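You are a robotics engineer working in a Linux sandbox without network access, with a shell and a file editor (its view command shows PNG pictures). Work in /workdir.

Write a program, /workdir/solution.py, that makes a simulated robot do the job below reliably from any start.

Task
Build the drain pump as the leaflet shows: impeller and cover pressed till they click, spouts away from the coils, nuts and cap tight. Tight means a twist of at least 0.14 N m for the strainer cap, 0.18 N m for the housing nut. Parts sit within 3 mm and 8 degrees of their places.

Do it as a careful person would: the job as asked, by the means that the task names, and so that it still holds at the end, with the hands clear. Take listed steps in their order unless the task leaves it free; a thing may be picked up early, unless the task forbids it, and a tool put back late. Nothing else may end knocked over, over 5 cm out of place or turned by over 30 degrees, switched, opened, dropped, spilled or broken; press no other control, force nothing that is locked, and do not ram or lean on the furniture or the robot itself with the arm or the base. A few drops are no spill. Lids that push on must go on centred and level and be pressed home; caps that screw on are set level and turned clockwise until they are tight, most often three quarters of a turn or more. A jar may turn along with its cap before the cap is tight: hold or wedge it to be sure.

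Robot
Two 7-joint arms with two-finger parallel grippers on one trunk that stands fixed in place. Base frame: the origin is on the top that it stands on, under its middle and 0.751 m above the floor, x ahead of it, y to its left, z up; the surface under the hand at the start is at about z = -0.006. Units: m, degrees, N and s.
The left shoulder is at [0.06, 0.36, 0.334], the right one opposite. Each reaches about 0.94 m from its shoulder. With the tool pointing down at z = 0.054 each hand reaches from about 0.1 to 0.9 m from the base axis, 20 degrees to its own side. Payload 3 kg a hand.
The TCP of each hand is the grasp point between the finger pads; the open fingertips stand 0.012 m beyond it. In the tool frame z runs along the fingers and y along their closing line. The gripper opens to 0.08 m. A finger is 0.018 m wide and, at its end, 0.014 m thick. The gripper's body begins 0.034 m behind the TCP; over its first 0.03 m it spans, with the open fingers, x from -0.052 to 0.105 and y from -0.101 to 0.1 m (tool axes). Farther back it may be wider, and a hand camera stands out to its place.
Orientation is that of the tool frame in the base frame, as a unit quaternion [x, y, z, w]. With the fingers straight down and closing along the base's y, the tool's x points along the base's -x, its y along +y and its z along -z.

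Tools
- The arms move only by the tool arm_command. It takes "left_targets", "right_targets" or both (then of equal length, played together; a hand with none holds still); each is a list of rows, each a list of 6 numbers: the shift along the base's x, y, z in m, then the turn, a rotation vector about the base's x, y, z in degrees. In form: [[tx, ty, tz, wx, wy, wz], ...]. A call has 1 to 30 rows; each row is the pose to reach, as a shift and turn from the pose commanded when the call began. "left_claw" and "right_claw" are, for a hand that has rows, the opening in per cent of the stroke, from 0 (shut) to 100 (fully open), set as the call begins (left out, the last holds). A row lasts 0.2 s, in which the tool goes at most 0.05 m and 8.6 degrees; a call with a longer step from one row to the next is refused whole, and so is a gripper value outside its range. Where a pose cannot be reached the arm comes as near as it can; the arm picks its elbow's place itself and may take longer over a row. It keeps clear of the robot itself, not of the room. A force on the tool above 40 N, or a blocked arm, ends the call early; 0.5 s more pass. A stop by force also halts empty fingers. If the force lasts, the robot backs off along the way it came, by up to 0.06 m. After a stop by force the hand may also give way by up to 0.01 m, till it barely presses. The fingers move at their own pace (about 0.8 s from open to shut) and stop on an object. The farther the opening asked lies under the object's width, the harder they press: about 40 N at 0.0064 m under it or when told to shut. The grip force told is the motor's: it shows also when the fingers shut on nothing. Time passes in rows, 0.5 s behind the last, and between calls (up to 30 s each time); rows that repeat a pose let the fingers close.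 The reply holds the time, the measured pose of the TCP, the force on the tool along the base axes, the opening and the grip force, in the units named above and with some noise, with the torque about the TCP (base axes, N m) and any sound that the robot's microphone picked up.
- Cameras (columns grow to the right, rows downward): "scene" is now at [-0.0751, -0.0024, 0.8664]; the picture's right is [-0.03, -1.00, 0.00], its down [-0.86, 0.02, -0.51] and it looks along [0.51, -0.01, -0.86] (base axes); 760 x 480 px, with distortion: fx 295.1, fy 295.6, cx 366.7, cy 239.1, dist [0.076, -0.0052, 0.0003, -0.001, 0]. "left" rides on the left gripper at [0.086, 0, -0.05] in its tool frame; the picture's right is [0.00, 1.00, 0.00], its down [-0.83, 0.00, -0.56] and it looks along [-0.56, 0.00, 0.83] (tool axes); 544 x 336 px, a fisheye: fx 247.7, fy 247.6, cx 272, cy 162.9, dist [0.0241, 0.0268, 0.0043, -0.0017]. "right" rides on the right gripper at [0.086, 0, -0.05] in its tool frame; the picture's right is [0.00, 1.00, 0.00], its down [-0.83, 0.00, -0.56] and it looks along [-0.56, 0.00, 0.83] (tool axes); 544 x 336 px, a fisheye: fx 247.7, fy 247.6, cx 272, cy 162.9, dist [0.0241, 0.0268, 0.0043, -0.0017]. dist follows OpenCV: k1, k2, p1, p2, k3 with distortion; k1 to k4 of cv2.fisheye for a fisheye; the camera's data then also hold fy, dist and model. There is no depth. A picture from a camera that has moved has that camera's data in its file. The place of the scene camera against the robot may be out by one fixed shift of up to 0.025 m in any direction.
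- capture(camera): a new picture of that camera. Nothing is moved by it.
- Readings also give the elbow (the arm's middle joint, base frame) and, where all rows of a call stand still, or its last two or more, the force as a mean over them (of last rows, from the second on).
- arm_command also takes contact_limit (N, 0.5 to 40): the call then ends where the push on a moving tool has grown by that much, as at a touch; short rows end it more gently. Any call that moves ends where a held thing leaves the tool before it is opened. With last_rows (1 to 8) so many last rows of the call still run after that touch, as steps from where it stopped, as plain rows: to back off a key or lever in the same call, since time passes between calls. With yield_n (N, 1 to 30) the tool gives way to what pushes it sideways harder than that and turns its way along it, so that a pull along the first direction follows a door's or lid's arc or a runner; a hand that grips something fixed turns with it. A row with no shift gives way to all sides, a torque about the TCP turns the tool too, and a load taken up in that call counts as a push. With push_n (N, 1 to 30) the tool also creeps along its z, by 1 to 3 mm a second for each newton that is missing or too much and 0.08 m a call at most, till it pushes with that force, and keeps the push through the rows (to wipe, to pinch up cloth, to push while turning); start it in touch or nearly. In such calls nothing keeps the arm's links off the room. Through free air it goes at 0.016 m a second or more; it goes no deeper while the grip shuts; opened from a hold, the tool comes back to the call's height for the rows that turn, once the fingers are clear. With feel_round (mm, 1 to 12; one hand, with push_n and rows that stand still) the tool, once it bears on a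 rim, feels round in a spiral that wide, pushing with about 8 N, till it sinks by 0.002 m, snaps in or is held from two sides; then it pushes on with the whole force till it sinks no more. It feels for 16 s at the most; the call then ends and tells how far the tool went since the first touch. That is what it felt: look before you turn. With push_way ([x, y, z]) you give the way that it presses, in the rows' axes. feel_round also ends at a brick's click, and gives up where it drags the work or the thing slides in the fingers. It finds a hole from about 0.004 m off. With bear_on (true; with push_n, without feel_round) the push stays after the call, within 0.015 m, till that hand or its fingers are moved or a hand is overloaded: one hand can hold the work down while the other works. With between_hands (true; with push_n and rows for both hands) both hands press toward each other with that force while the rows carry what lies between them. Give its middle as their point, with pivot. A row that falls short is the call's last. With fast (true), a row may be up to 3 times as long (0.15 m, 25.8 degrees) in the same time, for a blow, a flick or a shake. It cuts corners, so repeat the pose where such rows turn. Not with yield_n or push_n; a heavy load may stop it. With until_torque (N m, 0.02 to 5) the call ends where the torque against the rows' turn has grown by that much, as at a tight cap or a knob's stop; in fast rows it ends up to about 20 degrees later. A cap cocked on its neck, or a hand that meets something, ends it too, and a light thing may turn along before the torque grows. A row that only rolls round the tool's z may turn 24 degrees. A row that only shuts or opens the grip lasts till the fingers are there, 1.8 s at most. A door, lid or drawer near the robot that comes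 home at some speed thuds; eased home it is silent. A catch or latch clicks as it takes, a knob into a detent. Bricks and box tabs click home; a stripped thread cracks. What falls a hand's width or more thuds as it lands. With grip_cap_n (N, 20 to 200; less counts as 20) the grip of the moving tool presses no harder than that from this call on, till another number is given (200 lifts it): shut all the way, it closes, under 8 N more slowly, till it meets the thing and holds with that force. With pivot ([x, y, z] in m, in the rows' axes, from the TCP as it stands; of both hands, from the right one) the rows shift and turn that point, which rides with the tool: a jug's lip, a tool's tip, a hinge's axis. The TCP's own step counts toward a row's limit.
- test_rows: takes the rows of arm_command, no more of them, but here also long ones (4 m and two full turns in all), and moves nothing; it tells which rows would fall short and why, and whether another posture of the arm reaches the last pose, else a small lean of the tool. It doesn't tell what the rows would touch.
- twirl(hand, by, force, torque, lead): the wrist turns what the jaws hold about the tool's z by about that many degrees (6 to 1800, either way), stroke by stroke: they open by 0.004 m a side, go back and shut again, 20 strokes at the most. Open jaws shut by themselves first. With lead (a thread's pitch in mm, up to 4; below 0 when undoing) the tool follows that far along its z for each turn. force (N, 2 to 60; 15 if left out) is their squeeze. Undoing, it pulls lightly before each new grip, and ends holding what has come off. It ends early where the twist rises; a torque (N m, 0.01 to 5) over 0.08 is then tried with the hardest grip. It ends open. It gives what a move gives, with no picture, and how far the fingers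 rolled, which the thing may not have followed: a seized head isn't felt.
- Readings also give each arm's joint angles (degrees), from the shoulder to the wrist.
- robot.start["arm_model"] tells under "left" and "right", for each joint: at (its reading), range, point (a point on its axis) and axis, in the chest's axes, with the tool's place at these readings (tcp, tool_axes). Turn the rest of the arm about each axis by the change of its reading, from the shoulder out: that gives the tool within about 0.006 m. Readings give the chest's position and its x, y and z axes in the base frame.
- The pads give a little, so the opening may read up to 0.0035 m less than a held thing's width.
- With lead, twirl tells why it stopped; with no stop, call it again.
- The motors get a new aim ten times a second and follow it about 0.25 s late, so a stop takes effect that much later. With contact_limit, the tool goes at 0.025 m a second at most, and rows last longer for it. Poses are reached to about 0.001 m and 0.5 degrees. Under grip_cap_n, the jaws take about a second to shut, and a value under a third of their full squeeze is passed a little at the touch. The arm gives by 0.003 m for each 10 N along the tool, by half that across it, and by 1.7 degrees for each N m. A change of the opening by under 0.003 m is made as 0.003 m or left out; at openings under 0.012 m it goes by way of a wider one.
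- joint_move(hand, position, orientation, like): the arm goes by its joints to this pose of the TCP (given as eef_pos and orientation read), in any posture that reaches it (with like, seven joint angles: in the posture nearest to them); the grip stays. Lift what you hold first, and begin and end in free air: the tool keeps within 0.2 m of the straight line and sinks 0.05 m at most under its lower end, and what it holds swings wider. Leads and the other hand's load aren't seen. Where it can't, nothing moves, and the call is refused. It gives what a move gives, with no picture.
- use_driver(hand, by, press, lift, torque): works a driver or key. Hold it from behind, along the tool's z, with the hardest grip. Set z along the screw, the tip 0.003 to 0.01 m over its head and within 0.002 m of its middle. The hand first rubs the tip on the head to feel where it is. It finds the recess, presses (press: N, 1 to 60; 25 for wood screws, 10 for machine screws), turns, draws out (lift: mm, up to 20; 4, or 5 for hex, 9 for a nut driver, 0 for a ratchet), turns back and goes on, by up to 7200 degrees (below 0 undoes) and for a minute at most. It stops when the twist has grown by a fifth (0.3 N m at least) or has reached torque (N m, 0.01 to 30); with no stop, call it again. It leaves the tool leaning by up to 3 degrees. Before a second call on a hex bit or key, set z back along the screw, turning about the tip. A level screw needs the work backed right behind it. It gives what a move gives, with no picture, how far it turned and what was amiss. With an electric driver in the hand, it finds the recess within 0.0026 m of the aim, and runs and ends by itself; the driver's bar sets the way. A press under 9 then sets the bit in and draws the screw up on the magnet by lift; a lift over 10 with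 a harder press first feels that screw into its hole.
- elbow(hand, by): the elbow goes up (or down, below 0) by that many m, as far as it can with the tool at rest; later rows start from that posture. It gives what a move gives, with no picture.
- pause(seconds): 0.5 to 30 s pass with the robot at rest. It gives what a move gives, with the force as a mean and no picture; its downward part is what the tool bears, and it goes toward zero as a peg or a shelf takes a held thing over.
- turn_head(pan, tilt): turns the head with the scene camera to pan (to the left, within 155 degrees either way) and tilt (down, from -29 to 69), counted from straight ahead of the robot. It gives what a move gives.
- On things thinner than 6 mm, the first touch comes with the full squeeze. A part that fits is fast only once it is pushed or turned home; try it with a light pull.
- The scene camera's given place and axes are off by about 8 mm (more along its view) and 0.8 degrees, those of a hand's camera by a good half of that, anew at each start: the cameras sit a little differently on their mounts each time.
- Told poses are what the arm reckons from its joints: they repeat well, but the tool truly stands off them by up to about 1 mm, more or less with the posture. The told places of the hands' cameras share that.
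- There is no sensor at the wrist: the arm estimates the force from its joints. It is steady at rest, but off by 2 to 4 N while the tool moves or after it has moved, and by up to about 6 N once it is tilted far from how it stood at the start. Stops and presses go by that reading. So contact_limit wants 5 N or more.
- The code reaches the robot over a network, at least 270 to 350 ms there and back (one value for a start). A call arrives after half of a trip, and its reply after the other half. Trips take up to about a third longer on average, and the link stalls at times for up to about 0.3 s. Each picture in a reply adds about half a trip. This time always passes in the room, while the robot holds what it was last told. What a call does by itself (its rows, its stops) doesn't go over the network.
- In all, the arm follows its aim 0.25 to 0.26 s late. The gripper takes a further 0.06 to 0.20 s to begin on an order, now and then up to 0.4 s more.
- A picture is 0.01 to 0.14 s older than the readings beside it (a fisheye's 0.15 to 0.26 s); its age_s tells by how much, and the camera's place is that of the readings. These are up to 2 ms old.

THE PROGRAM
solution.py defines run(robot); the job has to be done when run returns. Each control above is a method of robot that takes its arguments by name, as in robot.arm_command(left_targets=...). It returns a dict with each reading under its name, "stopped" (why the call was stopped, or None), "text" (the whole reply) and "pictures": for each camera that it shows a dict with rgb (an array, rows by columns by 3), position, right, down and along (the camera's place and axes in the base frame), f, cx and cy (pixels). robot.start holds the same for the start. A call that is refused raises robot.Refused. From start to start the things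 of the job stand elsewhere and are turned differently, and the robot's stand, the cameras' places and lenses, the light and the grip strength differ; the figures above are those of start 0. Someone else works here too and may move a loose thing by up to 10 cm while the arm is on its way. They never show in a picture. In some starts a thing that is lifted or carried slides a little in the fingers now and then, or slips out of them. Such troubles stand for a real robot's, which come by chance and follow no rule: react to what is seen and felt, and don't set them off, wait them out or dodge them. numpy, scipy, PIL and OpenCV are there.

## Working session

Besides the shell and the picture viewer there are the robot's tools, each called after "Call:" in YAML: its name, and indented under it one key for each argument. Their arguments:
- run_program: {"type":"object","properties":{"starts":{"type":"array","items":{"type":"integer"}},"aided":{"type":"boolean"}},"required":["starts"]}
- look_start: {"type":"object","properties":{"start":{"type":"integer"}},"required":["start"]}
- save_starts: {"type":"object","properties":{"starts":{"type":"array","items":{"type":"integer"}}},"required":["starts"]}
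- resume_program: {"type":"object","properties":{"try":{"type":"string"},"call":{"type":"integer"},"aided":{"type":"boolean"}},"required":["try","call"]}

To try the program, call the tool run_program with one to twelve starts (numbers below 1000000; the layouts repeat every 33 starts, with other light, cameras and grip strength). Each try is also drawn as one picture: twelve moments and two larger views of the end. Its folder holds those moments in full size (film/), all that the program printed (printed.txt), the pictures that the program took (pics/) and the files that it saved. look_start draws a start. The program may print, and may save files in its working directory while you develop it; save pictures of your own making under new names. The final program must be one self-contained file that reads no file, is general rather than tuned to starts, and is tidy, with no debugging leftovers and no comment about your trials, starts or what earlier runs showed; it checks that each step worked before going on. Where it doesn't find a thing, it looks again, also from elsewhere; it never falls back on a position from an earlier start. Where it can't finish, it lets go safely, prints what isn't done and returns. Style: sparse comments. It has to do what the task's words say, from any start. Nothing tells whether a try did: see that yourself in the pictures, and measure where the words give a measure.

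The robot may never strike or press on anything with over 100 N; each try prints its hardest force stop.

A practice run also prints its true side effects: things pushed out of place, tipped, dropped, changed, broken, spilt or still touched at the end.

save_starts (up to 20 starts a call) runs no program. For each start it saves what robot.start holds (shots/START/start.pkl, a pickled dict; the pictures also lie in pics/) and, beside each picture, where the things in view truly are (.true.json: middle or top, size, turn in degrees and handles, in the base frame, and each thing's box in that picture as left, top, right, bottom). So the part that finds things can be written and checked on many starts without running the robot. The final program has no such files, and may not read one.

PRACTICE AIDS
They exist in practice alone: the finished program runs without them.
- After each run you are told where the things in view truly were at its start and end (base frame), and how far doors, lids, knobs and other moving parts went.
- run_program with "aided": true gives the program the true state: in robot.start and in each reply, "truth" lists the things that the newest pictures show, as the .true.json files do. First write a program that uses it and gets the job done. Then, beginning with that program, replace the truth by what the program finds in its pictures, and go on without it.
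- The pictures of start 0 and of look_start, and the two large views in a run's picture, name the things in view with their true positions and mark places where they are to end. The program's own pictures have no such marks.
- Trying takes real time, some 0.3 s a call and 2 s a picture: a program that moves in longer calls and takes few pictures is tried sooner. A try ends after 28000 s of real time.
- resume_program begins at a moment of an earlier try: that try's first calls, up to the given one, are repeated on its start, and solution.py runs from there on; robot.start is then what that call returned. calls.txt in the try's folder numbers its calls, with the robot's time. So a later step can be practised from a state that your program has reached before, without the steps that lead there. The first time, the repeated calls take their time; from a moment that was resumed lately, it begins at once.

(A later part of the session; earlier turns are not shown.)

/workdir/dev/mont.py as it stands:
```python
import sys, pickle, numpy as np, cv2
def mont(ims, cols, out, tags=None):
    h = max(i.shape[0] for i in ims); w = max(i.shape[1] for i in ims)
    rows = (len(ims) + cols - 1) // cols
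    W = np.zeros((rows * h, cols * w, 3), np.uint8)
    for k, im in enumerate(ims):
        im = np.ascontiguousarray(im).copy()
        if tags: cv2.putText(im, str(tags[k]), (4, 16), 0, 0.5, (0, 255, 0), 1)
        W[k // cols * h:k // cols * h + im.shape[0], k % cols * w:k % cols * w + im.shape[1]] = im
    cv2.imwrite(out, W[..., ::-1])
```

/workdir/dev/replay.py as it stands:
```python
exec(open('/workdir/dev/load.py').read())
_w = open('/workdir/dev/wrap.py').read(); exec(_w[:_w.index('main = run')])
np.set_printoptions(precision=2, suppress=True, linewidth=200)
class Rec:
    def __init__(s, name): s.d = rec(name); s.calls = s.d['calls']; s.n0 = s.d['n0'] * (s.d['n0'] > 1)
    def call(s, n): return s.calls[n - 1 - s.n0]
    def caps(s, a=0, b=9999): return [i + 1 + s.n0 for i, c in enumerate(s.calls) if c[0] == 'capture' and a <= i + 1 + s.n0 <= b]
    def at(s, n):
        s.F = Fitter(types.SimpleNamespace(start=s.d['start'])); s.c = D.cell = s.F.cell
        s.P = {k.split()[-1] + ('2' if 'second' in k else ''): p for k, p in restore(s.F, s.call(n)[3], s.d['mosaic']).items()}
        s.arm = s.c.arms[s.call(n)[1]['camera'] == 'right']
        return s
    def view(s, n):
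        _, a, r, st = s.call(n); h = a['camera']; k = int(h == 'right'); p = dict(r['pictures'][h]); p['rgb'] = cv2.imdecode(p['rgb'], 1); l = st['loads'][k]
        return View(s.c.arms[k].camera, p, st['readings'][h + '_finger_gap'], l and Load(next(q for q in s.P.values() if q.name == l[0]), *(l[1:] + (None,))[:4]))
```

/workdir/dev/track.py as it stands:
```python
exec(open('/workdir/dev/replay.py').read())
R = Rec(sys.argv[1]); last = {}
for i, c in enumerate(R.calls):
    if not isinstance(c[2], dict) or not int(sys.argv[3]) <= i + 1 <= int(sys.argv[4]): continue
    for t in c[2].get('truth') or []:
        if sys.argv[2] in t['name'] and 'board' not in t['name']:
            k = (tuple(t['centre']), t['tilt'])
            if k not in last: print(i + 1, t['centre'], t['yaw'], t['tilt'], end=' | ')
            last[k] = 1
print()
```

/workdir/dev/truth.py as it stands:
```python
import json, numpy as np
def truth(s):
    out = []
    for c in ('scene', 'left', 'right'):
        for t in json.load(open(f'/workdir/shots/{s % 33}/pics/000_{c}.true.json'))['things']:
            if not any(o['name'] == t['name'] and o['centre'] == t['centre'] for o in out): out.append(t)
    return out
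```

```bash
cd /workdir && grep "inspect ->\|next_move\|survey" runs/037_start155/log.txt | cut -c1-160; cat dev/load.py; cat src/e_vision.py
```

```text
   7     16s    survey 0
 103    216s    inspect -> False  [74]
 118    255s    inspect -> False  [27]
 122    263s    inspect -> True err [-396.36 -310.33   -2.67] tilt 7.7/0 yaw -39.4/12.0 [13]
 122    263s    next_move TROUBLE no arm can take it
 130    281s    inspect -> False  [14]
 140    303s    inspect -> True err [-383.76 -217.1    -7.79] tilt 0.0/0 yaw 0.0/12.0 [11]
 140    303s    next_move TROUBLE no arm can take it
 155    349s    inspect -> True err [-382.77 -217.09   -8.06] tilt 0.0/0 yaw 0.0/12.0 [39]
 155    349s    next_move TROUBLE no arm can take it
 160    371s    inspect -> True err [-390.63 -212.65    0.57] tilt 0.0/0 yaw 0.0/12.0 [17]
 160    371s    next_move TROUBLE no arm can take it
 168    397s    inspect -> True err [-382.8  -216.65   -7.7 ] tilt 0.0/0 yaw 0.0/12.0 [19]
 168    397s    next_move TROUBLE no arm can take it
 173    421s    inspect -> True err [-384.79 -215.03   -3.65] tilt 179.2/0 yaw 46.3/12.0 [20]
 173    421s    next_move TROUBLE no arm can take it
 181    459s    inspect -> False  [21]
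 194    498s    inspect -> False  [26]
 202    514s    inspect -> False  [12]
 207    520s    inspect -> True err [-377.44 -217.9    -7.54] tilt 0.0/0 yaw 0.0/12.0 [8]
 207    520s    next_move TROUBLE no arm can take it
 215    546s    inspect -> False  [17]
 233    588s    inspect -> True err [-378.09 -217.95   -7.96] tilt 0.0/0 yaw 0.0/12.0 [31]
 233    588s    next_move TROUBLE no arm can take it
 238    610s    inspect -> True err [-389.66 -213.2     0.35] tilt 0.0/0 yaw 0.0/12.0 [17]
 238    610s    next_move TROUBLE no arm can take it
 246    635s    inspect -> True err [-381.71 -216.89   -7.39] tilt 0.0/0 yaw 0.0/12.0 [16]
 246    635s    next_move TROUBLE no arm can take it
 251    656s    inspect -> True err [-385.93 -215.67   -6.96] tilt 173.2/0 yaw -165.8/12.0 [15]
 251    656s    next_move TROUBLE no arm can take it
 259    695s    inspect -> True err [-381.65 -216.66   -7.76] tilt 0.0/0 yaw 0.0/12.0 [24]
 259    695s    next_move TROUBLE no arm can take it
 264    717s    inspect -> True err [-386.07 -215.63   -5.8 ] tilt 173.0/0 yaw -168.4/12.0 [15]
 264    717s    next_move TROUBLE no arm can take it
 272    756s    inspect -> True err [-381.01 -216.78   -8.17] tilt 0.0/0 yaw 0.0/12.0 [23]
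 272    756s    next_move TROUBLE no arm can take it
import os; os.environ["OMP_NUM_THREADS"] = os.environ["OPENBLAS_NUM_THREADS"] = "1"
import glob, pickle, sys, time
sys.path.insert(0, '/workdir/dev')
for _f in sorted(glob.glob('/workdir/src/*.py')): exec(compile(open(_f).read(), _f, 'exec'))
from mont import mont
from truth import truth
np.set_printoptions(precision=4, suppress=True, linewidth=170)
def quat_pose(st, h):
    T = np.eye(4); T[:3, :3] = Rotation.from_quat(st[h + '_orientation']).as_matrix(); T[:3, 3] = st[h + '_eef_pos']; return T
def cam_pose(p):
    T = np.eye(4); T[:3, :3] = Rotation.from_matrix(np.c_[p['right'], p['down'], p['along']]).as_matrix(); T[:3, 3] = p['position']; return T
def told_mount(h):
    return placed(turn([-26.84, -26.79, 87.0] if h == 'left' else [-26.78, -26.80, 87.02]), np.array([85.7, -0.4, -51.85] if h == 'left' else [85.65, 1.05, -51.8]) * MM)
def views31():
    S = pickle.load(open('/workdir/runs/004_start31/shots.pkl', 'rb'))
    cams = {h: Camera(S[0], told_mount(h)) for h in ('left', 'right')}
    for h, x in (('left', [9.10,-1.71,-5.08,-0.305,-0.412,-0.186]), ('right', [-2.13,3.95,6.2,-0.105,-0.11,-0.347])):
        cams[h].mount = stepped(cams[h].told, np.array(x) * [MM, MM, MM, 1, 1, 1])
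    return S, cams, [View(cams[s['cam']], s, s['state'][s['cam'] + '_finger_gap']) for s in S]
def ortho(v, pose, xr, yr, z, s=4, grid=10, gam=.6):
    gx, gy = np.meshgrid(np.arange(xr[0] * s, xr[1] * s) / s, np.arange(yr[1] * s, yr[0] * s, -1) / s)
    P = apply(pose, np.stack([gx, gy, 0 * gx + z], -1) * MM)
    im = (255 * (sample(v.image, v.pixels(P)) / 255) ** gam).astype(np.uint8)
    for x in range(-200, 200, grid):
        for y in range(-200, 200, grid):
            cv2.circle(im, (int((x - xr[0]) * s), int((yr[1] - y) * s)), 1 + (x % 50 == 0 and y % 50 == 0), (0, 255, 0) if x and y else (255, 0, 0), -1)
    return im
def overlay(v, items, size=400, pad=1.25, gam=.7, dots=True):
    sh, T = items[0]
    c = v.pixels(apply(T, sh.middle)); r = abs(v.pixels(apply(T, sh.points)) - c).max() * pad + 2; k = size / 2 / r
    M = np.array([[k, 0, size / 2 - k * c[0]], [0, k, size / 2 - k * c[1]]])
    im = (255 * (np.clip(cv2.warpAffine(v.image, M, (size, size), flags=cv2.INTER_CUBIC), 0, 255) / 255) ** gam).astype(np.uint8)
    for sh, T in items if dots else []:
        rows, ol = sh.edges(apply(inverse(T), v.pose[:3, 3]), 2000); ol = ol > .4
        for p, o in zip((v.pixels(apply(T, rows[:, 0])) - c) * k + size / 2, ol):
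            cv2.circle(im, tuple(np.round(p * 4).astype(int)), 4, (0, 255, 0) if o else (255, 0, 255), -1, cv2.LINE_AA, 2)
    return im[::-1, ::-1]
import types, os
SH = {'pump motor': MOTOR, 'magnet rotor': ROTOR, 'brass bearing': BEARING, 'red pump seal': SEAL, 'pump housing': HOUSING, 'blue strainer': STRAINER, 'white impeller': IMPELLER, 'strainer cap': CAP, 'housing nut': NUT, 'yellow terminal cover': COVER, 'pump leaflet': LEAFLET, 'rotor board': ROTOR_BOARD, 'housing board': HOUSING_BOARD}
def true_pose(t):
    n = t['name']; T = shift(*t['centre']) @ turn(Z, t['yaw'] + (90 if 'board' in n or 'leaf' in n else 0)) @ shift(z=-t['size'][2] / 2)
    return T @ shift(y={'pump motor': .0125, 'pump housing': -.017}.get(n, 0))
def survey_data(s):
    D = pickle.load(open(sorted(glob.glob(f'/workdir/runs/*_start{s}/survey.pkl'))[-1], 'rb')); st = D['start']
    cams = {h: Camera(st['pictures'][h], inverse(quat_pose(st, h)) @ cam_pose(st['pictures'][h])) for h in ('left', 'right')}
    V = [View(cams[h], p, r[h + '_finger_gap']) for _, h, p, r in D['pics']]
    return types.SimpleNamespace(start=st, cams=cams, S=V[:D['n']], C=V[D['n']:], truth=D['truth'], T={t['name']: true_pose(t) for t in D['truth']})
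def rec(name):
    return pickle.load(open(sorted(glob.glob(f'/workdir/runs/*{name.replace("_", "_start")}/rec.pkl'))[-1], 'rb'))
# ---------------------------------------------------------------- pictures

def camera_pose(picture):
    pose = shift(*picture["position"])
    pose[:3, :3] = Rotation.from_matrix(np.c_[picture["right"], picture["down"], picture["along"]]).as_matrix()
    return pose


def sample(image, pixels):
    flat = np.asarray(pixels, np.float32).reshape(-1, pixels.shape[-2], 2)
    values = cv2.remap(image, flat, None, cv2.INTER_LINEAR, borderMode=cv2.BORDER_REPLICATE)
    return values.reshape(pixels.shape[:-1] + image.shape[2:])


class Camera:
    """A hand's fisheye: its lens, its place on the hand as told, and its place as measured."""

    def __init__(self, picture, told):
        self.focal = np.array([picture["f"], picture["fy"]])
        self.centre = np.array([picture["cx"], picture["cy"]])
        self.dist = np.r_[picture["dist"][::-1], 1.0]
        self.size = np.array(picture["rgb"].shape[1::-1])
        self.told = self.mount = told

    def pixels(self, points):
        r = np.hypot(points[..., 0], points[..., 1]) + 1e-12
        theta = np.arctan2(r, points[..., 2])
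        return (theta * np.polyval(self.dist, theta ** 2) / r)[..., None] * points[..., :2] * self.focal + self.centre

    def rays(self, pixels):
        flat = (np.asarray(pixels, float) - self.centre) / self.focal
        theta = r = norm(flat) + 1e-12
        for _ in range(8):
            theta = r / np.polyval(self.dist, theta ** 2)
        return np.concatenate([flat * (np.sin(theta) / r)[..., None], np.cos(theta)[..., None]], axis=-1)

    def covers(self, pixels):
        inside = (pixels > 4).all(-1) & (pixels < self.size - (5, 45)).all(-1)
        return inside & (norm(pixels - self.centre) < FIELD * self.focal[0])


class View:
    """One picture of a hand camera."""

    def __init__(self, camera, picture, gap, load=None):
        self.camera = camera
        self.in_hand = [(fingers(round(gap / MM)), np.eye(4))] + ([(load.part.shape, load.pose)] if load else [])
        self.told = camera_pose(picture)
        self.image = cv2.GaussianBlur(picture["rgb"].astype(np.float32), (0, 0), 0.6)

    @property
    def tool(self):
        return self.told @ inverse(self.camera.told)

    @property
    def pose(self):
        return self.tool @ self.camera.mount

    def grain(self):
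        channels = self.image @ CONTRAST
        return oriented(channels, edge_level(cv2.blur(channels[..., 0], (7, 7))))

    def pixels(self, points):
        return self.camera.pixels(apply(inverse(self.pose), points))

    def screens(self, others, sought=None):
        """All that may hide something in this view, as pairs of shape and pose."""
        return [(shape, self.tool @ pose) for shape, pose in self.in_hand if shape is not sought] + list(others)

    def openness(self, others):
        """For each pixel, 0 on the hand, on what stands up from the table and at the border, and 1 well clear."""
        mask = np.zeros(self.image.shape[:2], np.uint8)
        cv2.circle(mask, self.camera.centre.astype(int), int(FIELD * self.camera.focal[0]), 1, -1)
        mask[FINGER_ROW:] = mask[0] = mask[:, [0, -1]] = 0
        fade = np.minimum(cv2.distanceTransform(mask, cv2.DIST_L2, 3) / 30, 1)
        for corners in outlines(self.screens(others), flat=False):
            points = apply(inverse(self.pose), corners)
            points = points[unit(points)[:, 2] > -0.3]
            if len(points):
                cv2.fillConvexPoly(mask, cv2.convexHull(self.camera.pixels(points).astype(np.int32)), 0)
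        return fade * np.minimum(cv2.distanceTransform(mask, cv2.DIST_L2, 3) / 6, 1)


def is_flat(corners):
    size = np.ptp(corners, axis=0)
    return size[2] < 0.011 and norm(size) > 0.3


def outlines(things, flat):
    solids = [apply(pose, corners) for shape, pose in things for corners in shape.corners]
    return [corners for corners in solids if is_flat(corners) == flat]


class Sight:
    """The edges that a shape should show in a view, and where the picture has them."""

    def __init__(self, view, shape, pose, others=(), most=2000):
        self.view = view
        eye = view.pose[:3, 3]
        rows, trust = shape.edges(apply(inverse(pose), eye), most)
        points = apply(pose, rows[:, 0])
        shown = view.camera.covers(view.pixels(points))
        line = np.linspace(apply(pose, shape.middle), eye, 12)
        for other, place in view.screens(others, shape):
            if norm(line - apply(place, other.middle)).min() < shape.reach + other.reach + 0.01:
                shown &= ~other.hides(apply(inverse(place), points), apply(inverse(place), eye))
        self.rows, self.trust = rows[shown], trust[shown]

    def project(self, pose):
        rows = carried(inverse(self.view.pose) @ pose, self.rows)
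        rows[:, 1:] = rows[:, :1] + 0.1 * MM * rows[:, 1:]
        at, ahead, out = self.view.camera.pixels(rows).transpose(1, 0, 2)
        across = unit(ahead - at)[:, ::-1] * (1, -1)
        return at, across * np.where(dot(across, out - at) < 0, -1, 1)[:, None]

    def measure(self, pose, spread, search=0):
        """Finds the nearest clear edge across each model edge, within about twice the spread in pixels.

        With search, the whole outline is first moved by up to that many pixels to where it fits best.
        """
        at, self.across = self.project(pose)
        if not len(at):
            self.found, self.offset, self.weight = at, np.zeros(0), np.zeros(0)
            return
        if search:
            moves = np.mgrid[-search:search + 1, -search:search + 1].reshape(2, -1).T
            grain = sample(self.view.grain, moves[:, None] + at)
            fits = grain.reshape(len(moves), -1) @ (doubled(self.across) * self.trust[:, None]).ravel()
            at = at + moves[np.argmax(fits * (1 - 0.15 * dot(moves, moves) / search ** 2))]
        steps = np.arange(-int(4 * spread) - 3, int(4 * spread) + 4) * 0.5
        line = at[:, None] + steps[:, None] * self.across[:, None]
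        along = (self.across[:, ::-1] * (1, -1))[:, None]
        profile = sum(sample(self.view.image, line + k * along) for k in (-1, 0, 1)) / 3
        slope = norm((profile[:, 2:] - profile[:, :-2]) @ CONTRAST)
        slope /= edge_level(profile.mean((1, 2)))[:, None]
        before, middle, after = slope[:, :-2], slope[:, 1:-1], slope[:, 2:]
        peaks = (middle >= before) & (middle > after)
        merit = peaks * middle / (1 + 0.15 * middle) * np.exp(-0.5 * (steps[2:-2] / spread) ** 2)
        top = np.arange(len(at)), merit.argmax(1)
        bend = np.maximum(2 * middle - before - after, 1e-6)[top]
        self.offset = steps[2:-2][top[1]] + np.clip(0.25 * (after - before)[top] / bend, -0.25, 0.25)
        self.weight = peaks[top] * middle[top] ** 2 / (1 + middle[top] ** 2)
        self.found = at + self.offset[:, None] * self.across

    def misfit(self, pose):
        return dot(self.view.pixels(apply(pose, self.rows[:, 0])) - self.found, self.across)

    def support(self):
        return self.weight * np.exp(-0.5 * (self.offset / 0.8) ** 2)


CONTRAST = np.array([[0.33, 1.0, 0.4], [0.34, -1.0, 0.4], [0.33, 0.0, -0.8]], np.float32)
FIELD, FINGER_ROW = 1.08, 228
POSE_UNITS = np.array([MM, MM, MM, 1, 1, 1])


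def edge_level(brightness):
    """The slope, in grey levels per pixel, from which on an edge counts."""
    return 1.2 + 0.02 * brightness


def oriented(channels, level):
    """For each pixel, how clear an edge it lies on, with twice the angle of the edge's normal."""
    gx, gy = (cv2.Sobel(channels, cv2.CV_32F, k, 1 - k, scale=1 / 8) for k in (1, 0))
    xx, yy, xy = dot(gx, gx), dot(gy, gy), dot(gx, gy)
    return np.stack([xx - yy, 2 * xy], axis=-1) / (xx + yy + 2 * level ** 2)[..., None]


def doubled(normals):
    x, y = normals[..., 0], normals[..., 1]
    return np.stack([x * x - y * y, 2 * x * y], axis=-1).astype(np.float32)


def adjust(scenery, doubt, search=0):
    """Fits parameters to the edges in the pictures.

    scenery maps the parameters to a list of (view, shape, pose, occluders); doubt is how far each may be off.
    Returns the parameters and the sights.
    """
    doubt = np.asarray(doubt, float)
    x = np.zeros(len(doubt))
    for k, spread in enumerate((3, 2, 2, 1.5, 1, 1, 1)):
        items = scenery(x)
        if k % 3 == 0 or k == 1 and search:
            sights = [Sight(*item) for item in items]
        for sight, item in zip(sights, items):
            sight.measure(item[2], spread, 0 if k else search)

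        def misfit(values):
            return np.concatenate([sight.misfit(item[2]) for sight, item in zip(sights, scenery(values))])

        errors = misfit(x)
        slopes = np.stack([(misfit(x + 0.01 * e) - errors) / 0.01 for e in np.eye(len(x))], axis=1)
        clarity, step = np.concatenate([s.weight * s.trust for s in sights]), 0 * x
        for width in np.geomspace(0.6 * spread + (0 if k else search), 0.6 * spread, 4):
            weights = clarity / (1 + ((errors + slopes @ step) / width) ** 2) ** 2
            normal = slopes.T @ (weights[:, None] * slopes) + np.diag(doubt ** -2)
            step = -np.linalg.solve(normal, slopes.T @ (weights * errors) + x / doubt ** 2)
        x = x + step
    for sight, item in zip(sights, scenery(x)):
        sight.measure(item[2], 1.0)
    return x, sights


def support(sights):
    """The share of the expected edges that the pictures show."""
    weights = np.concatenate([s.trust for s in sights])
    return float(np.concatenate([s.support() for s in sights]) @ weights / (weights.sum() + 5))
```

```bash
cd /workdir && awk '/======== strainer cap/{p=1} p' runs/037_start157/log.txt | cut -c1-200 | grep -v "follow_pump\|contact_limit': 10\|recognise\|see_load\|{} at\|refine" | head -90
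```

```text
 588   1223s  install ======== strainer cap
 594   1236s    inspect -> True err [-0.44 -0.66 -0.7 ] tilt 10.5/12 yaw 115.4/-136.0 [10]
 594   1236s    next_move -> right cost 0.9 lean 0 direct [0]
 594   1236s    take 
 595   1238s      . r 1 [0. 0. 0. 0. 0. 0.] {'right_claw': 88.1} at [256.6  46.6 114.7] F [0.2, 1.4, -0.4] Tz 0.12 gap 0.0708 0.0 
 598   1244s      . r 10 [ -0.3    0.47 -45.     0.    -0.     0.  ] {'contact_limit': 8} at [251.   56.4  25.3] F [1.6, 1.8, 0.4] Tz 0.06 gap 0.0708 0.1 
 599   1246s      . r 1 [0. 0. 0. 0. 0. 0.] {'right_claw': 0.0} at [250.9  56.4  25.1] F [1.6, 1.6, 0.4] Tz 0.07 gap 0.0557 32.1 
 601   1249s    take -> err [-0.52 -0.06  0.  ] tilt 10.4/12 yaw 115.4/-136.0 [12]
 601   1249s    insert 
 601   1249s      hover 
 603   1252s        . joint_move stopped (right hand): the held thing left the tool; the commanded pose is now the measured one heard: thud
 603   1252s      hover TROUBLE the arm did not arrive: stopped (right hand): the held thing left the tool; the commanded pose is now the measured one
 603   1252s    insert TROUBLE the arm did not arrive: stopped (right hand): the held thing left the tool; the commanded pose is now the measured one
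 603   1252s    recover 
 610   1261s    inspect -> False  [10]
 627   1287s    inspect -> True err [-0.28 -0.63  0.55] tilt 0.0/180 yaw 0.0/13.0 [11]
 627   1287s    next_move -> right cost 1.7 lean 0 direct [0]
 627   1287s    take 
 628   1289s      . r 1 [0. 0. 0. 0. 0. 0.] {'right_claw': 88.1} at [182.3  39.7 109.6] F [0.7, -0.1, 0.0] Tz 0.03 gap 0.0703 0.0 
 634   1299s      . r 10 [ -0.66   0.32 -45.     0.    -0.    -0.  ] {'contact_limit': 8} at [189.1  60.6  20.6] F [1.1, 0.8, -0.1] Tz 0.13 gap 0.0703 0.1 
 635   1301s      . r 1 [0. 0. 0. 0. 0. 0.] {'right_claw': 0.0} at [189.3  60.5  20.6] F [1.1, 0.8, 0.0] Tz 0.14 gap 0.0564 32.0 
 637   1304s    take -> err [-0.77  0.53  0.45] tilt 0.2/180 yaw -0.3/13.0 [13]
 637   1304s    insert 
 637   1304s      hover 
 641   1310s        check_load -> err [-0.14  1.78  0.33] tilt 0.2/180 yaw -28.0/-14.0 [2]
 642   1312s      . r 5 [ -0.33   0.01 -20.     0.    -0.     0.12] {'contact_limit': 8} at [ -0.08   0.6  183.65] F [1.1, 0.9, 0.7] Tz 0.3 gap 0.0564 31.8 
 643   1314s      . r 2 [ 0.  0. -8. -0.  0. -0.] {'contact_limit': 8} at [ -0.01   0.66 175.85] F [0.5, 1.0, 0.9] Tz 0.13 gap 0.0564 32.8 
 644   1315s        . r 1 [ 0.   0.  -1.5 -0.   0.  -0. ] {'contact_limit': 6} at [ -0.22   0.6  175.85] F [0.4, 0.8, 3.4] Tz 0.13 gap 0.0564 32.0 
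 645   1316s        . r 5 [ 0.   0.  -7.5 -0.   0.  -0. ] {'contact_limit': 6} at [ -0.29   0.53 175.85] F [0.7, 1.1, 2.0] Tz 0.17 gap 0.0564 31.9 stopped in row 3 (right hand): the force on the tool 
 646   1334s        . r 2 [0. 0. 0. 0. 0. 0.] {'push_n': 6, 'feel_round': 2} at [ -1.74   1.51 175.85] F [-0.4, 1.8, 4.0] Tz 0.09 gap 0.0564 31.9 
 647   1335s        . r 7 [  0.     0.   -20.31   0.     0.     0.  ] {'contact_limit': 6} at [ -1.32   1.49 175.75] F [0.6, 0.1, 1.2] Tz 0.09 gap 0.0564 32.0 stopped in row 3 (right hand): the force 
 648   1352s        . r 2 [0. 0. 0. 0. 0. 0.] {'push_n': 6, 'feel_round': 2} at [ -3.03   2.91 175.65] F [-0.6, 3.0, 4.9] Tz -0.03 gap 0.0564 31.8 
 649   1353s        . r 7 [  0.     0.   -20.11   0.     0.     0.  ] {'contact_limit': 6} at [ -2.94   3.26 175.65] F [-0.7, 1.2, 2.8] Tz -0.05 gap 0.0564 31.2 stopped in row 2 (right hand): the forc
 649   1353s      sink -> 20.1 [135]
 650   1355s      . r 2 [-4.37 -0.26  7.89 -0.02 -0.2   0.23] {'contact_limit': 8} at [ -0.17   0.25 183.25] F [2.1, 1.7, -1.2] Tz -0.05 gap 0.0564 31.5 
 651   1356s      . r 2 [ 0.  0. -8. -0.  0. -0.] {'contact_limit': 8} at [ -0.15   0.53 175.65] F [1.6, 1.3, 0.4] Tz 0.27 gap 0.0564 31.6 
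 652   1356s      check_load -> err [-0.02  0.87  0.24] tilt 0.3/179 yaw -27.5/-14.0 [2]
 653   1358s        . r 1 [-0.05 -0.3  -1.5  -0.   -0.   -0.11] {'contact_limit': 6} at [ -0.41   0.36 175.65] F [1.4, 1.0, 2.6] Tz 0.26 gap 0.0564 31.4 
 654   1360s        . r 5 [ 0.   0.  -7.5  0.  -0.   0. ] {'contact_limit': 6} at [ -0.27   0.49 175.65] F [1.1, 1.2, 1.2] Tz 0.21 gap 0.0564 32.1 stopped in row 4 (right hand): the force on the tool 
 655   1377s        . r 2 [0. 0. 0. 0. 0. 0.] {'push_n': 6, 'feel_round': 2} at [ -2.2    1.7  175.55] F [-0.2, 2.5, 4.6] Tz 0.11 gap 0.0562 32.1 
 656   1378s        . r 7 [  0.     0.   -20.01   0.     0.     0.  ] {'contact_limit': 6} at [ -1.83   2.04 175.65] F [-0.5, 1.8, 2.5] Tz 0.1 gap 0.0562 32.1 stopped in row 3 (right hand): the force 
 657   1396s        . r 2 [0. 0. 0. 0. 0. 0.] {'push_n': 6, 'feel_round': 2} at [ -4.09   2.27 175.55] F [-1.0, 1.4, 5.5] Tz 0.0 gap 0.0562 31.6 
 658   1397s        . r 7 [  0.     0.   -20.01   0.     0.     0.  ] {'contact_limit': 6} at [ -3.87   2.47 175.55] F [0.8, -0.3, 1.8] Tz 0.08 gap 0.0562 31.9 stopped in row 3 (right hand): the force
 658   1397s      sink -> 20.0 [133]
 659   1398s      . r 2 [-4.42 -1.47  7.99  0.14 -0.04 -0.2 ] {'contact_limit': 8} at [  0.61   1.17 183.45] F [2.4, 0.8, -3.1] Tz 0.15 gap 0.0562 31.7 
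 660   1399s      . r 2 [ 0.  0. -8.  0.  0. -0.] {'contact_limit': 8} at [  0.6    1.03 175.45] F [2.4, 0.9, -0.3] Tz 0.12 gap 0.0562 32.1 
 661   1399s      check_load -> err [-0.23  1.72  0.24] tilt 0.1/179 yaw -27.6/-14.0 [2]
 662   1401s        . r 1 [-0.03 -0.64 -1.5  -0.   -0.    0.01] {'contact_limit': 6} at [  0.45   1.13 175.35] F [2.0, 0.8, 2.2] Tz 0.13 gap 0.0562 31.7 
 663   1403s        . r 5 [ 0.   0.  -7.5 -0.   0.  -0. ] {'contact_limit': 6} at [  0.52   1.19 175.45] F [2.1, 0.5, 0.5] Tz 0.1 gap 0.0562 31.4 stopped in row 3 (right hand): the force on the tool c
 664   1420s        . r 2 [0. 0. 0. 0. 0. 0.] {'push_n': 6, 'feel_round': 2} at [ -0.7    2.52 175.25] F [-0.5, 3.1, 3.9] Tz 0.04 gap 0.0562 31.7 
 665   1421s        . r 7 [  0.     0.   -19.71   0.     0.     0.  ] {'contact_limit': 6} at [ -0.55   2.79 175.25] F [1.1, 1.1, 2.5] Tz 0.07 gap 0.0562 31.2 stopped in row 3 (right hand): the force 
 666   1438s        . r 2 [0. 0. 0. 0. 0. 0.] {'push_n': 6, 'feel_round': 2} at [ -2.45   3.08 175.35] F [-1.8, 1.8, 5.8] Tz 0.07 gap 0.0562 31.6 
 667   1440s        . r 7 [  0.     0.   -19.81   0.     0.     0.  ] {'contact_limit': 6} at [ -2.28   3.64 175.55] F [-1.0, 1.3, 2.7] Tz 0.04 gap 0.0562 31.2 stopped in row 3 (right hand): the force
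 667   1440s      sink -> 20.0 [133]
 668   1441s      . r 2 [-4.2   0.49  7.99 -0.27  0.04 -0.04] {'contact_limit': 8} at [ -0.13   0.87 183.65] F [1.6, 0.7, -2.3] Tz -0.07 gap 0.0562 31.4 
 669   1442s      . r 2 [ 0.  0. -8. -0. -0.  0.] {'contact_limit': 8} at [ -0.11   1.29 175.65] F [1.0, 0.6, -0.5] Tz 0.11 gap 0.0562 32.2 
 670   1442s      check_load -> err [-0.54  1.38 -0.88] tilt 0.3/179 yaw -27.8/-14.0 [1]
 671   1444s        . r 1 [ 0.8   0.79 -1.5  -0.   -0.    0.05] {'contact_limit': 6} at [ -1.25   1.36 175.55] F [0.2, 0.6, 2.1] Tz 0.13 gap 0.0562 31.9 
 672   1446s        . r 5 [ 0.   0.  -7.5  0.  -0.   0. ] {'contact_limit': 6} at [ -1.38   1.51 175.55] F [1.4, 0.4, 0.5] Tz 0.12 gap 0.0562 31.9 stopped in row 3 (right hand): the force on the tool 
 673   1463s        . r 2 [0. 0. 0. 0. 0. 0.] {'push_n': 6, 'feel_round': 2} at [ -2.42   2.19 175.35] F [-0.5, 2.8, 5.0] Tz 0.16 gap 0.0562 31.0 
 674   1465s        . r 7 [  0.     0.   -19.81   0.     0.     0.  ] {'contact_limit': 6} at [ -1.83   2.87 175.45] F [1.1, 1.2, 3.0] Tz 0.14 gap 0.0562 31.3 stopped in row 2 (right hand): the force 
 675   1482s        . r 2 [0. 0. 0. 0. 0. 0.] {'push_n': 6, 'feel_round': 2} at [ -3.42   3.71 175.55] F [-0.9, 0.9, 5.6] Tz 0.22 gap 0.0562 31.6 
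 676   1483s        . r 7 [  0.     0.   -20.01   0.     0.     0.  ] {'contact_limit': 6} at [ -3.04   4.48 175.55] F [1.0, 1.0, 2.8] Tz 0.25 gap 0.0562 31.2 stopped in row 3 (right hand): the force 
 676   1483s      sink -> 20.0 [125]
 677   1484s      . r 2 [-5.32  0.49  7.99  0.06  0.04  0.17] {'contact_limit': 8} at [  0.51   1.08 182.75] F [1.6, -0.3, -0.8] Tz 0.13 gap 0.0562 31.5 
 678   1486s      . r 2 [ 0.  0. -8.  0.  0. -0.] {'contact_limit': 8} at [ -0.58   0.34 175.35] F [1.3, 0.4, 0.8] Tz 0.14 gap 0.0562 31.1 
 679   1486s      check_load -> err [ 0.21  0.93 -0.98] tilt 0.3/179 yaw -27.5/-13.0 [2]
 680   1488s        . r 1 [-1.08 -0.03 -1.5  -0.    0.    0.03] {'contact_limit': 6} at [  0.21  -0.16 175.45] F [1.9, 0.5, 2.8] Tz 0.16 gap 0.0562 31.6 
 681   1489s        . r 5 [ 0.   0.  -7.5 -0.  -0.   0. ] {'contact_limit': 6} at [  0.16   0.2  175.35] F [1.6, 0.5, 0.8] Tz 0.2 gap 0.0562 31.1 stopped in row 3 (right hand): the force on the tool c
 682   1507s        . r 2 [0. 0. 0. 0. 0. 0.] {'push_n': 6, 'feel_round': 2} at [ -1.73   0.77 174.95] F [-0.8, 1.5, 6.1] Tz -0.07 gap 0.0562 31.4 
 683   1508s        . r 7 [  0.     0.   -19.41   0.     0.     0.  ] {'contact_limit': 6} at [ -1.36   1.11 175.25] F [0.6, 2.0, 2.8] Tz -0.08 gap 0.0562 31.6 stopped in row 3 (right hand): the force
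 684   1525s        . r 2 [0. 0. 0. 0. 0. 0.] {'push_n': 6, 'feel_round': 2} at [ -3.     2.59 175.25] F [-1.6, 0.6, 6.4] Tz 0.05 gap 0.0562 31.8 
 685   1527s        . r 7 [  0.     0.   -19.71   0.     0.     0.  ] {'contact_limit': 6} at [ -2.78   2.93 175.25] F [0.5, 0.9, 2.2] Tz -0.01 gap 0.0562 31.4 stopped in row 3 (right hand): the force
 685   1527s      sink -> 19.7 [133]
 686   1528s      . r 2 [-4.01 -0.36  8.29  0.06 -0.28  0.04] {'contact_limit': 8} at [  0.21   1.62 183.65] F [1.2, 0.4, -1.3] Tz 0.02 gap 0.0562 30.8 
 687   1529s      . r 2 [ 0.  0. -8. -0.  0. -0.] {'contact_limit': 8} at [  0.06   1.19 175.55] F [0.9, 0.5, 0.0] Tz 0.04 gap 0.0562 30.9 
 688   1529s      check_load -> err [-0.33  1.2  -0.67] tilt 0.3/178 yaw -27.8/-13.0 [1]
 689   1532s        . r 2 [ 1.33 -0.94 -1.5  -0.    0.   -0.05] {'contact_limit': 6} at [ -0.31   2.21 175.25] F [0.1, 0.8, 2.2] Tz -0.05 gap 0.0562 31.2 
 690   1533s        . r 5 [ 0.   0.  -7.5  0.   0.  -0. ] {'contact_limit': 6} at [ -0.52   2.29 175.25] F [0.3, 0.4, 0.3] Tz -0.07 gap 0.0562 30.7 stopped in row 4 (right hand): the force on the tool
 691   1550s        . r 2 [0. 0. 0. 0. 0. 0.] {'push_n': 6, 'feel_round': 2} at [ -2.47   3.07 175.15] F [-1.7, 1.3, 5.4] Tz 0.06 gap 0.0562 31.2 
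 692   1552s        . r 7 [  0.     0.   -19.61   0.     0.     0.  ] {'contact_limit': 6} at [ -1.74   3.61 175.35] F [0.8, 1.6, 1.5] Tz 0.11 gap 0.0562 30.9 stopped in row 3 (right hand): the force 
 693   1569s        . r 2 [0. 0. 0. 0. 0. 0.] {'push_n': 6, 'feel_round': 2} at [ -3.84   4.26 175.25] F [0.6, 1.7, 3.2] Tz 0.08 gap 0.0562 31.6 
 694   1570s        . r 7 [  0.     0.   -19.71   0.     0.     0.  ] {'contact_limit': 6} at [ -3.56   4.25 175.25] F [2.1, 0.5, 1.6] Tz 0.09 gap 0.0559 31.3 stopped in row 2 (right hand): the force 
 694   1570s      sink -> 19.7 [118]
 695   1572s      . r 2 [-5.51 -0.04  8.29  0.13  0.13 -0.17] {'contact_limit': 8} at [ -0.58   0.88 183.15] F [2.6, 1.6, -3.2] Tz -0.02 gap 0.0559 31.4 
 696   1573s      . r 2 [ 0.  0. -8.  0. -0. -0.] {'contact_limit': 8} at [ -0.23   0.79 175.25] F [1.0, 1.5, -0.6] Tz 0.21 gap 0.0559 31.3 
 697   1573s      check_load -> err [-0.31  1.27 -0.08] tilt 0.6/178 yaw -27.6/-13.0 [1]
 698   1575s        . r 2 [-0.64  2.11 -2.28 -0.33  0.3   0.03] {'contact_limit': 6} at [ -1.69  -0.21 175.25] F [0.0, -0.6, 3.6] Tz 0.13 gap 0.0559 31.1 
 699   1577s        . r 5 [ 0.   0.  -7.5 -0.  -0.   0. ] {'contact_limit': 6} at [ -1.92  -0.55 175.25] F [0.5, 1.1, 0.0] Tz 0.07 gap 0.0559 30.8 stopped in row 4 (right hand): the force on the tool 
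 700   1594s        . r 2 [0. 0. 0. 0. 0. 0.] {'push_n': 6, 'feel_round': 2} at [ -3.47   1.42 175.05] F [0.1, 2.2, 4.7] Tz 0.19 gap 0.0559 31.1 
```

View /workdir/runs/037_start157/film.png

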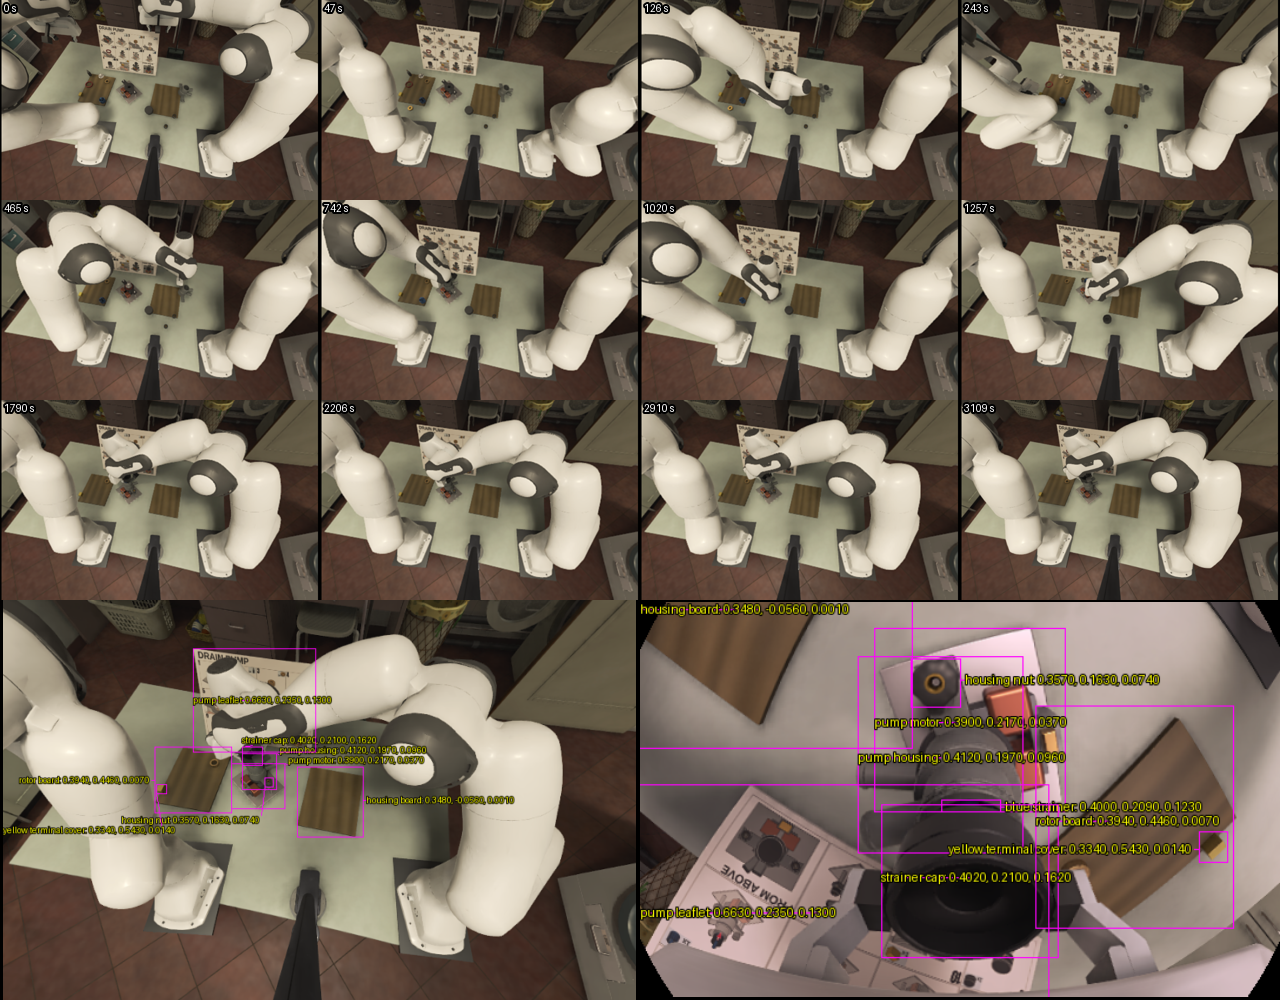

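```bash
cd /workdir && awk '/======== rotor/{p=1} p' runs/037_start147/log.txt | cut -c1-200 | grep "inspect\|next_move\|TROUBLE\|left the tool\|take ->\|claw': 0.0\|check_load\|let_go\|survey" | head -70; python3 dev/track.py 037_147 rotor 85 640; python3 dev/track.py 037_147 nut 1 640
```

```text
  89    183s    inspect -> True err [ 1.   -0.04 -0.15] tilt 0.0/0 yaw 0.0/-119.0 [18]
  89    183s    next_move -> right cost 2.3 lean 6 direct [18]
 101    215s      . r 1 [0. 0. 0. 0. 0. 0.] {'right_claw': 0.0} at [205.6 228.7  47.1] F [1.6, -0.3, 0.4] Tz -0.05 gap 0.0112 26.5 
 103    217s    take -> err [ 1.2   1.07 -0.95] tilt 0.2/1 yaw 0.0/-119.0 [24]
 107    222s      hover TROUBLE the arm did not arrive: stopped in row 7 (right hand): the held thing left the tool; the commanded pose is now the measured one
 107    222s    insert TROUBLE the arm did not arrive: stopped in row 7 (right hand): the held thing left the tool; the commanded pose is now the measured one
 114    234s    inspect -> False  [12]
 129    264s    inspect -> True err [ 1.03  0.05 -0.23] tilt 90.6/90 yaw -57.1/-147.0 [13]
 129    264s    next_move -> right cost 4.7 lean 76 STAGED [119]
 134    305s      . r 1 [0. 0. 0. 0. 0. 0.] {'right_claw': 0.0} at [244.8 180.8  15. ] F [0.3, -1.9, 0.3] Tz -0.24 gap 0.0386 26.0 
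 136    308s    take -> err [ 0.35 -0.13 -0.03] tilt 90.8/90 yaw -49.3/-149.0 [25]
 141    313s        check_load -> err [ 0.12 -0.    0.64] tilt 89.8/90 yaw 45.0/-149.0 [1]
 143    318s      let_go 
 156    337s    inspect -> True err [ 0.19 -0.46 -0.37] tilt 90.8/90 yaw -58.4/-149.0 [15]
 156    337s    next_move -> right cost 5.1 lean 91 STAGED [131]
 162    377s      . r 1 [0. 0. 0. 0. 0. 0.] {'right_claw': 0.0} at [149.3  -1.7  12.3] F [0.8, 0.2, 1.2] Tz -0.19 gap 0.0655 25.7 
 164    380s    take -> err [-0.71 -0.58 -0.72] tilt 91.1/90 yaw -57.8/-148.0 [24]
 167    381s        check_load -> err [-0.81 -0.46 -0.54] tilt 91.1/90 yaw -50.5/-148.0 [1]
 169    386s      let_go 
 185    409s    inspect -> True err [ 0.74 -0.43  0.85] tilt 89.2/90 yaw 121.6/-148.0 [17]
 185    409s    next_move -> right cost 4.5 lean 82 STAGED [96]
 190    449s      . r 1 [0. 0. 0. 0. 0. 0.] {'right_claw': 0.0} at [152.4  -6.4  15.8] F [1.1, -1.1, 0.4] Tz -0.14 gap 0.0546 25.8 
 192    451s    take -> err [ 0.45 -0.11  0.24] tilt 89.0/90 yaw 115.8/-148.0 [23]
 194    453s        check_load -> err [ 0.36 -0.1   0.86] tilt 89.1/90 yaw 120.6/-148.0 [1]
 196    458s      let_go 
 208    476s    inspect -> True err [ 0.45 -0.49 -0.57] tilt 91.3/90 yaw -57.8/-148.0 [12]
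 208    476s    next_move -> right cost 4.7 lean 84 STAGED [70]
 215    520s      . r 1 [0. 0. 0. 0. 0. 0.] {'right_claw': 0.0} at [166.1   0.7  12.3] F [1.8, -1.1, -0.4] Tz -0.18 gap 0.0388 25.8 
 216    520s    take TROUBLE the fingers did not close on it properly
 232    546s    inspect -> True err [ 0.79  0.03 -0.29] tilt 90.7/90 yaw -64.2/25.0 [16]
 232    546s    next_move -> right cost 5.0 lean 91 STAGED [67]
 242    596s      . r 1 [0. 0. 0. 0. 0. 0.] {'right_claw': 0.0} at [166.6  18.2   9.6] F [1.3, -0.6, 0.7] Tz -0.21 gap 0.0653 25.9 
 244    599s      . r 5 [ 0.2  1.6 45.   0.  -0.   0. ] {} at [166.7  19.8  54.1] F [0.1, -1.0, 0.7] Tz -0.19 gap 0.0168 0.1 stopped in row 5 (right hand): the held thing left the tool; the commanded 
 244    599s    take TROUBLE lifting it was stopped
 257    620s    inspect -> True err [ 0.39  0.12 -0.08] tilt 89.7/90 yaw 111.7/22.0 [16]
 257    620s    next_move -> right cost 5.0 lean 90 STAGED [69]
 266    670s      . r 1 [0. 0. 0. 0. 0. 0.] {'right_claw': 0.0} at [140.9  70.1  12.1] F [2.6, 0.4, 0.8] Tz -0.29 gap 0.0655 25.9 
 268    673s    take -> err [1.66 0.78 0.09] tilt 89.6/90 yaw 122.6/22.0 [30]
 271    675s        check_load -> err [0.91 0.85 0.51] tilt 89.7/90 yaw 132.9/22.0 [1]
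 273    680s      let_go 
 288    703s    inspect -> True err [ 0.38 -0.49 -0.37] tilt 91.0/90 yaw -67.6/-158.0 [17]
 288    703s    next_move -> right cost 6.0 lean 83 STAGED [73]
 295    747s      . r 1 [0. 0. 0. 0. 0. 0.] {'right_claw': 0.0} at [145.7  -2.4  11.7] F [1.8, -1.2, 1.1] Tz -0.36 gap 0.0653 26.3 
 297    750s    take -> err [2.03 0.73 0.21] tilt 90.9/90 yaw -58.5/-158.0 [28]
 300    753s        check_load -> err [ 2.36 -0.35 -0.07] tilt 91.0/90 yaw -108.3/157.0 [2]
 302    758s      let_go 
 316    782s    inspect -> True err [-0.04 -0.66 -1.82] tilt 91.6/90 yaw -112.6/-22.0 [17]
 316    782s    next_move -> right cost 4.9 lean 84 STAGED [62]
 325    831s      . r 1 [0. 0. 0. 0. 0. 0.] {'right_claw': 0.0} at [148.3  -7.2  13.3] F [2.5, -0.1, 0.5] Tz -0.32 gap 0.0546 25.9 
 327    833s    take -> err [ 1.73 -0.79 -1.72] tilt 91.6/90 yaw -111.3/-18.0 [29]
 330    836s        check_load -> err [ 1.83  0.22 -0.87] tilt 90.9/90 yaw -11.5/10.0 [1]
 332    842s      let_go 
 345    861s    inspect -> True err [ 0.16 -0.36 -0.59] tilt 91.4/90 yaw -68.4/-159.0 [13]
 345    861s    next_move -> right cost 5.1 lean 91 STAGED [61]
 353    905s      . r 1 [0. 0. 0. 0. 0. 0.] {'right_claw': 0.0} at [150.   -1.1  14.9] F [2.3, -0.4, -0.3] Tz -0.16 gap 0.0653 25.7 
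 355    908s    take -> err [ 1.63 -0.04 -1.38] tilt 91.4/90 yaw -61.9/-155.0 [28]
 356    910s        . joint_move stopped (right hand): the held thing left the tool; the commanded pose is now the measured one
 356    910s      hover TROUBLE the arm did not arrive: stopped (right hand): the held thing left the tool; the commanded pose is now the measured one
 356    910s    set_down TROUBLE the arm did not arrive: stopped (right hand): the held thing left the tool; the commanded pose is now the measured one
 368    929s    inspect -> True err [ 0.42 -0.21 -0.58] tilt 90.5/90 yaw -103.7/166.0 [14]
 368    929s    next_move -> right cost 5.0 lean 90 STAGED [60]
 376    976s      . r 1 [0. 0. 0. 0. 0. 0.] {'right_claw': 0.0} at [143.8  -3.6  14.6] F [2.0, -0.5, 0.7] Tz -0.28 gap 0.0653 26.3 
 378    978s    take -> err [ 1.83 -0.48 -0.86] tilt 90.5/90 yaw -76.8/168.0 [29]
 381    981s        check_load -> err [ 2.08  0.04 -0.51] tilt 90.4/90 yaw -76.5/-16.0 [1]
 383    986s      let_go 
 396   1009s    inspect -> True err [ 0.88 -0.69 -0.62] tilt 91.0/90 yaw -58.4/-149.0 [15]
 396   1009s    next_move -> right cost 5.0 lean 91 STAGED [60]
 402   1050s      . r 1 [0. 0. 0. 0. 0. 0.] {'right_claw': 0.0} at [148.4  -1.3  11.8] F [2.0, 0.8, 1.5] Tz -0.16 gap 0.0655 26.3 
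 404   1053s    take -> err [-0.66 -0.85 -1.24] tilt 91.0/90 yaw -52.3/143.0 [24]
 406   1055s        check_load -> err [ 0.12 -0.26 -1.26] tilt 91.1/90 yaw -74.1/48.0 [1]
85 [0.205, 0.228, 0.028] -119.0 0 | 101 [0.205, 0.228, 0.028] -119.0 1 | 103 [0.205, 0.227, 0.074] -119.0 1 | 105 [0.205, 0.227, 0.142] -119.0 0 | 107 [0.236, 0.192, 0.005] -147.0 90 | 134 [0.237, 0.194, 0.005] -149.0 90 | 136 [0.237, 0.192, 0.05] -149.0 90 | 137 [0.237, 0.192, 0.051] -149.0 90 | 138 [0.15, -0.001, 0.1] -149.0 90 | 139 [0.15, 0.0, 0.1] -149.0 90 | 140 [0.15, 0.0, 0.05] -149.0 90 | 142 [0.15, 0.0, 0.009] -148.0 91 | 143 [0.15, 0.0, 0.005] -149.0 90 | 162 [0.15, -0.001, 0.005] -148.0 90 | 164 [0.151, 0.0, 0.05] -148.0 90 | 168 [0.151, 0.0, 0.01] -148.0 90 | 169 [0.151, 0.0, 0.005] -148.0 90 | 170 [0.149, 0.0, 0.005] -148.0 90 | 192 [0.149, -0.001, 0.051] -148.0 90 | 193 [0.149, 0.0, 0.05] -148.0 90 | 195 [0.15, 0.0, 0.009] -148.0 90 | 197 [0.163, 0.008, 0.005] -148.0 90 | 214 [0.165, 0.01, 0.005] 32.0 90 | 215 [0.163, 0.019, 0.005] 26.0 90 | 217 [0.166, 0.02, 0.005] 25.0 90 | 242 [0.167, 0.019, 0.005] 25.0 90 | 244 [0.139, 0.07, 0.005] 22.0 90 | 268 [0.138, 0.069, 0.05] 22.0 90 | 269 [0.138, 0.07, 0.05] 22.0 90 | 270 [0.149, -0.001, 0.05] 22.0 90 | 272 [0.149, 0.0, 0.01] 22.0 90 | 273 [0.148, 0.0, 0.005] 22.0 90 | 274 [0.144, -0.002, 0.005] -158.0 90 | 295 [0.143, -0.002, 0.005] -158.0 90 | 297 [0.143, -0.003, 0.05] -158.0 90 | 299 [0.148, 0.0, 0.05] 157.0 90 | 301 [0.148, 0.0, 0.01] 157.0 90 | 302 [0.148, 0.001, 0.005] 157.0 90 | 303 [0.151, -0.001, 0.005] -22.0 90 | 329 [0.148, 0.0, 0.052] 17.0 90 | 331 [0.149, -0.001, 0.01] 43.0 91 | 332 [0.149, -0.001, 0.005] 40.0 91 | 333 [0.149, -0.001, 0.005] -159.0 90 | 355 [0.148, -0.001, 0.051] -155.0 90 | 356 [0.142, -0.003, 0.005] 166.0 90 |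 378 [0.141, -0.003, 0.051] 168.0 90 | 379 [0.141, -0.003, 0.05] 164.0 90 | 382 [0.148, 0.0, 0.011] -18.0 90 | 404 [0.15, 0.0, 0.051] 143.0 90 | 407 [0.151, 0.001, 0.01] 58.0 90 | 408 [0.15, 0.001, 0.005] 42.0 90 | 433 [0.151, 0.001, 0.05] 140.0 90 | 435 [0.15, 0.001, 0.05] 159.0 90 | 437 [0.156, 0.014, 0.005] 150.0 92 | 438 [0.156, 0.014, 0.005] 152.0 90 | 521 [0.158, 0.016, 0.05] 152.0 90 | 523 [0.047, -0.221, 0.009] -20.0 98 | 524 [-0.042, -0.148, 0.005] -48.0 90 | 
1 [0.067, -0.163, 0.006] -46.0 0 | 1 [0.147, -0.196, 0.006] 148.0 0 | 523 [-0.008, -0.141, 0.01] -118.0 66 | 524 [-0.275, -0.366, -0.711] 134.0 88 | 525 [-0.345, -0.458, -0.739] 112.0 0 | 
```

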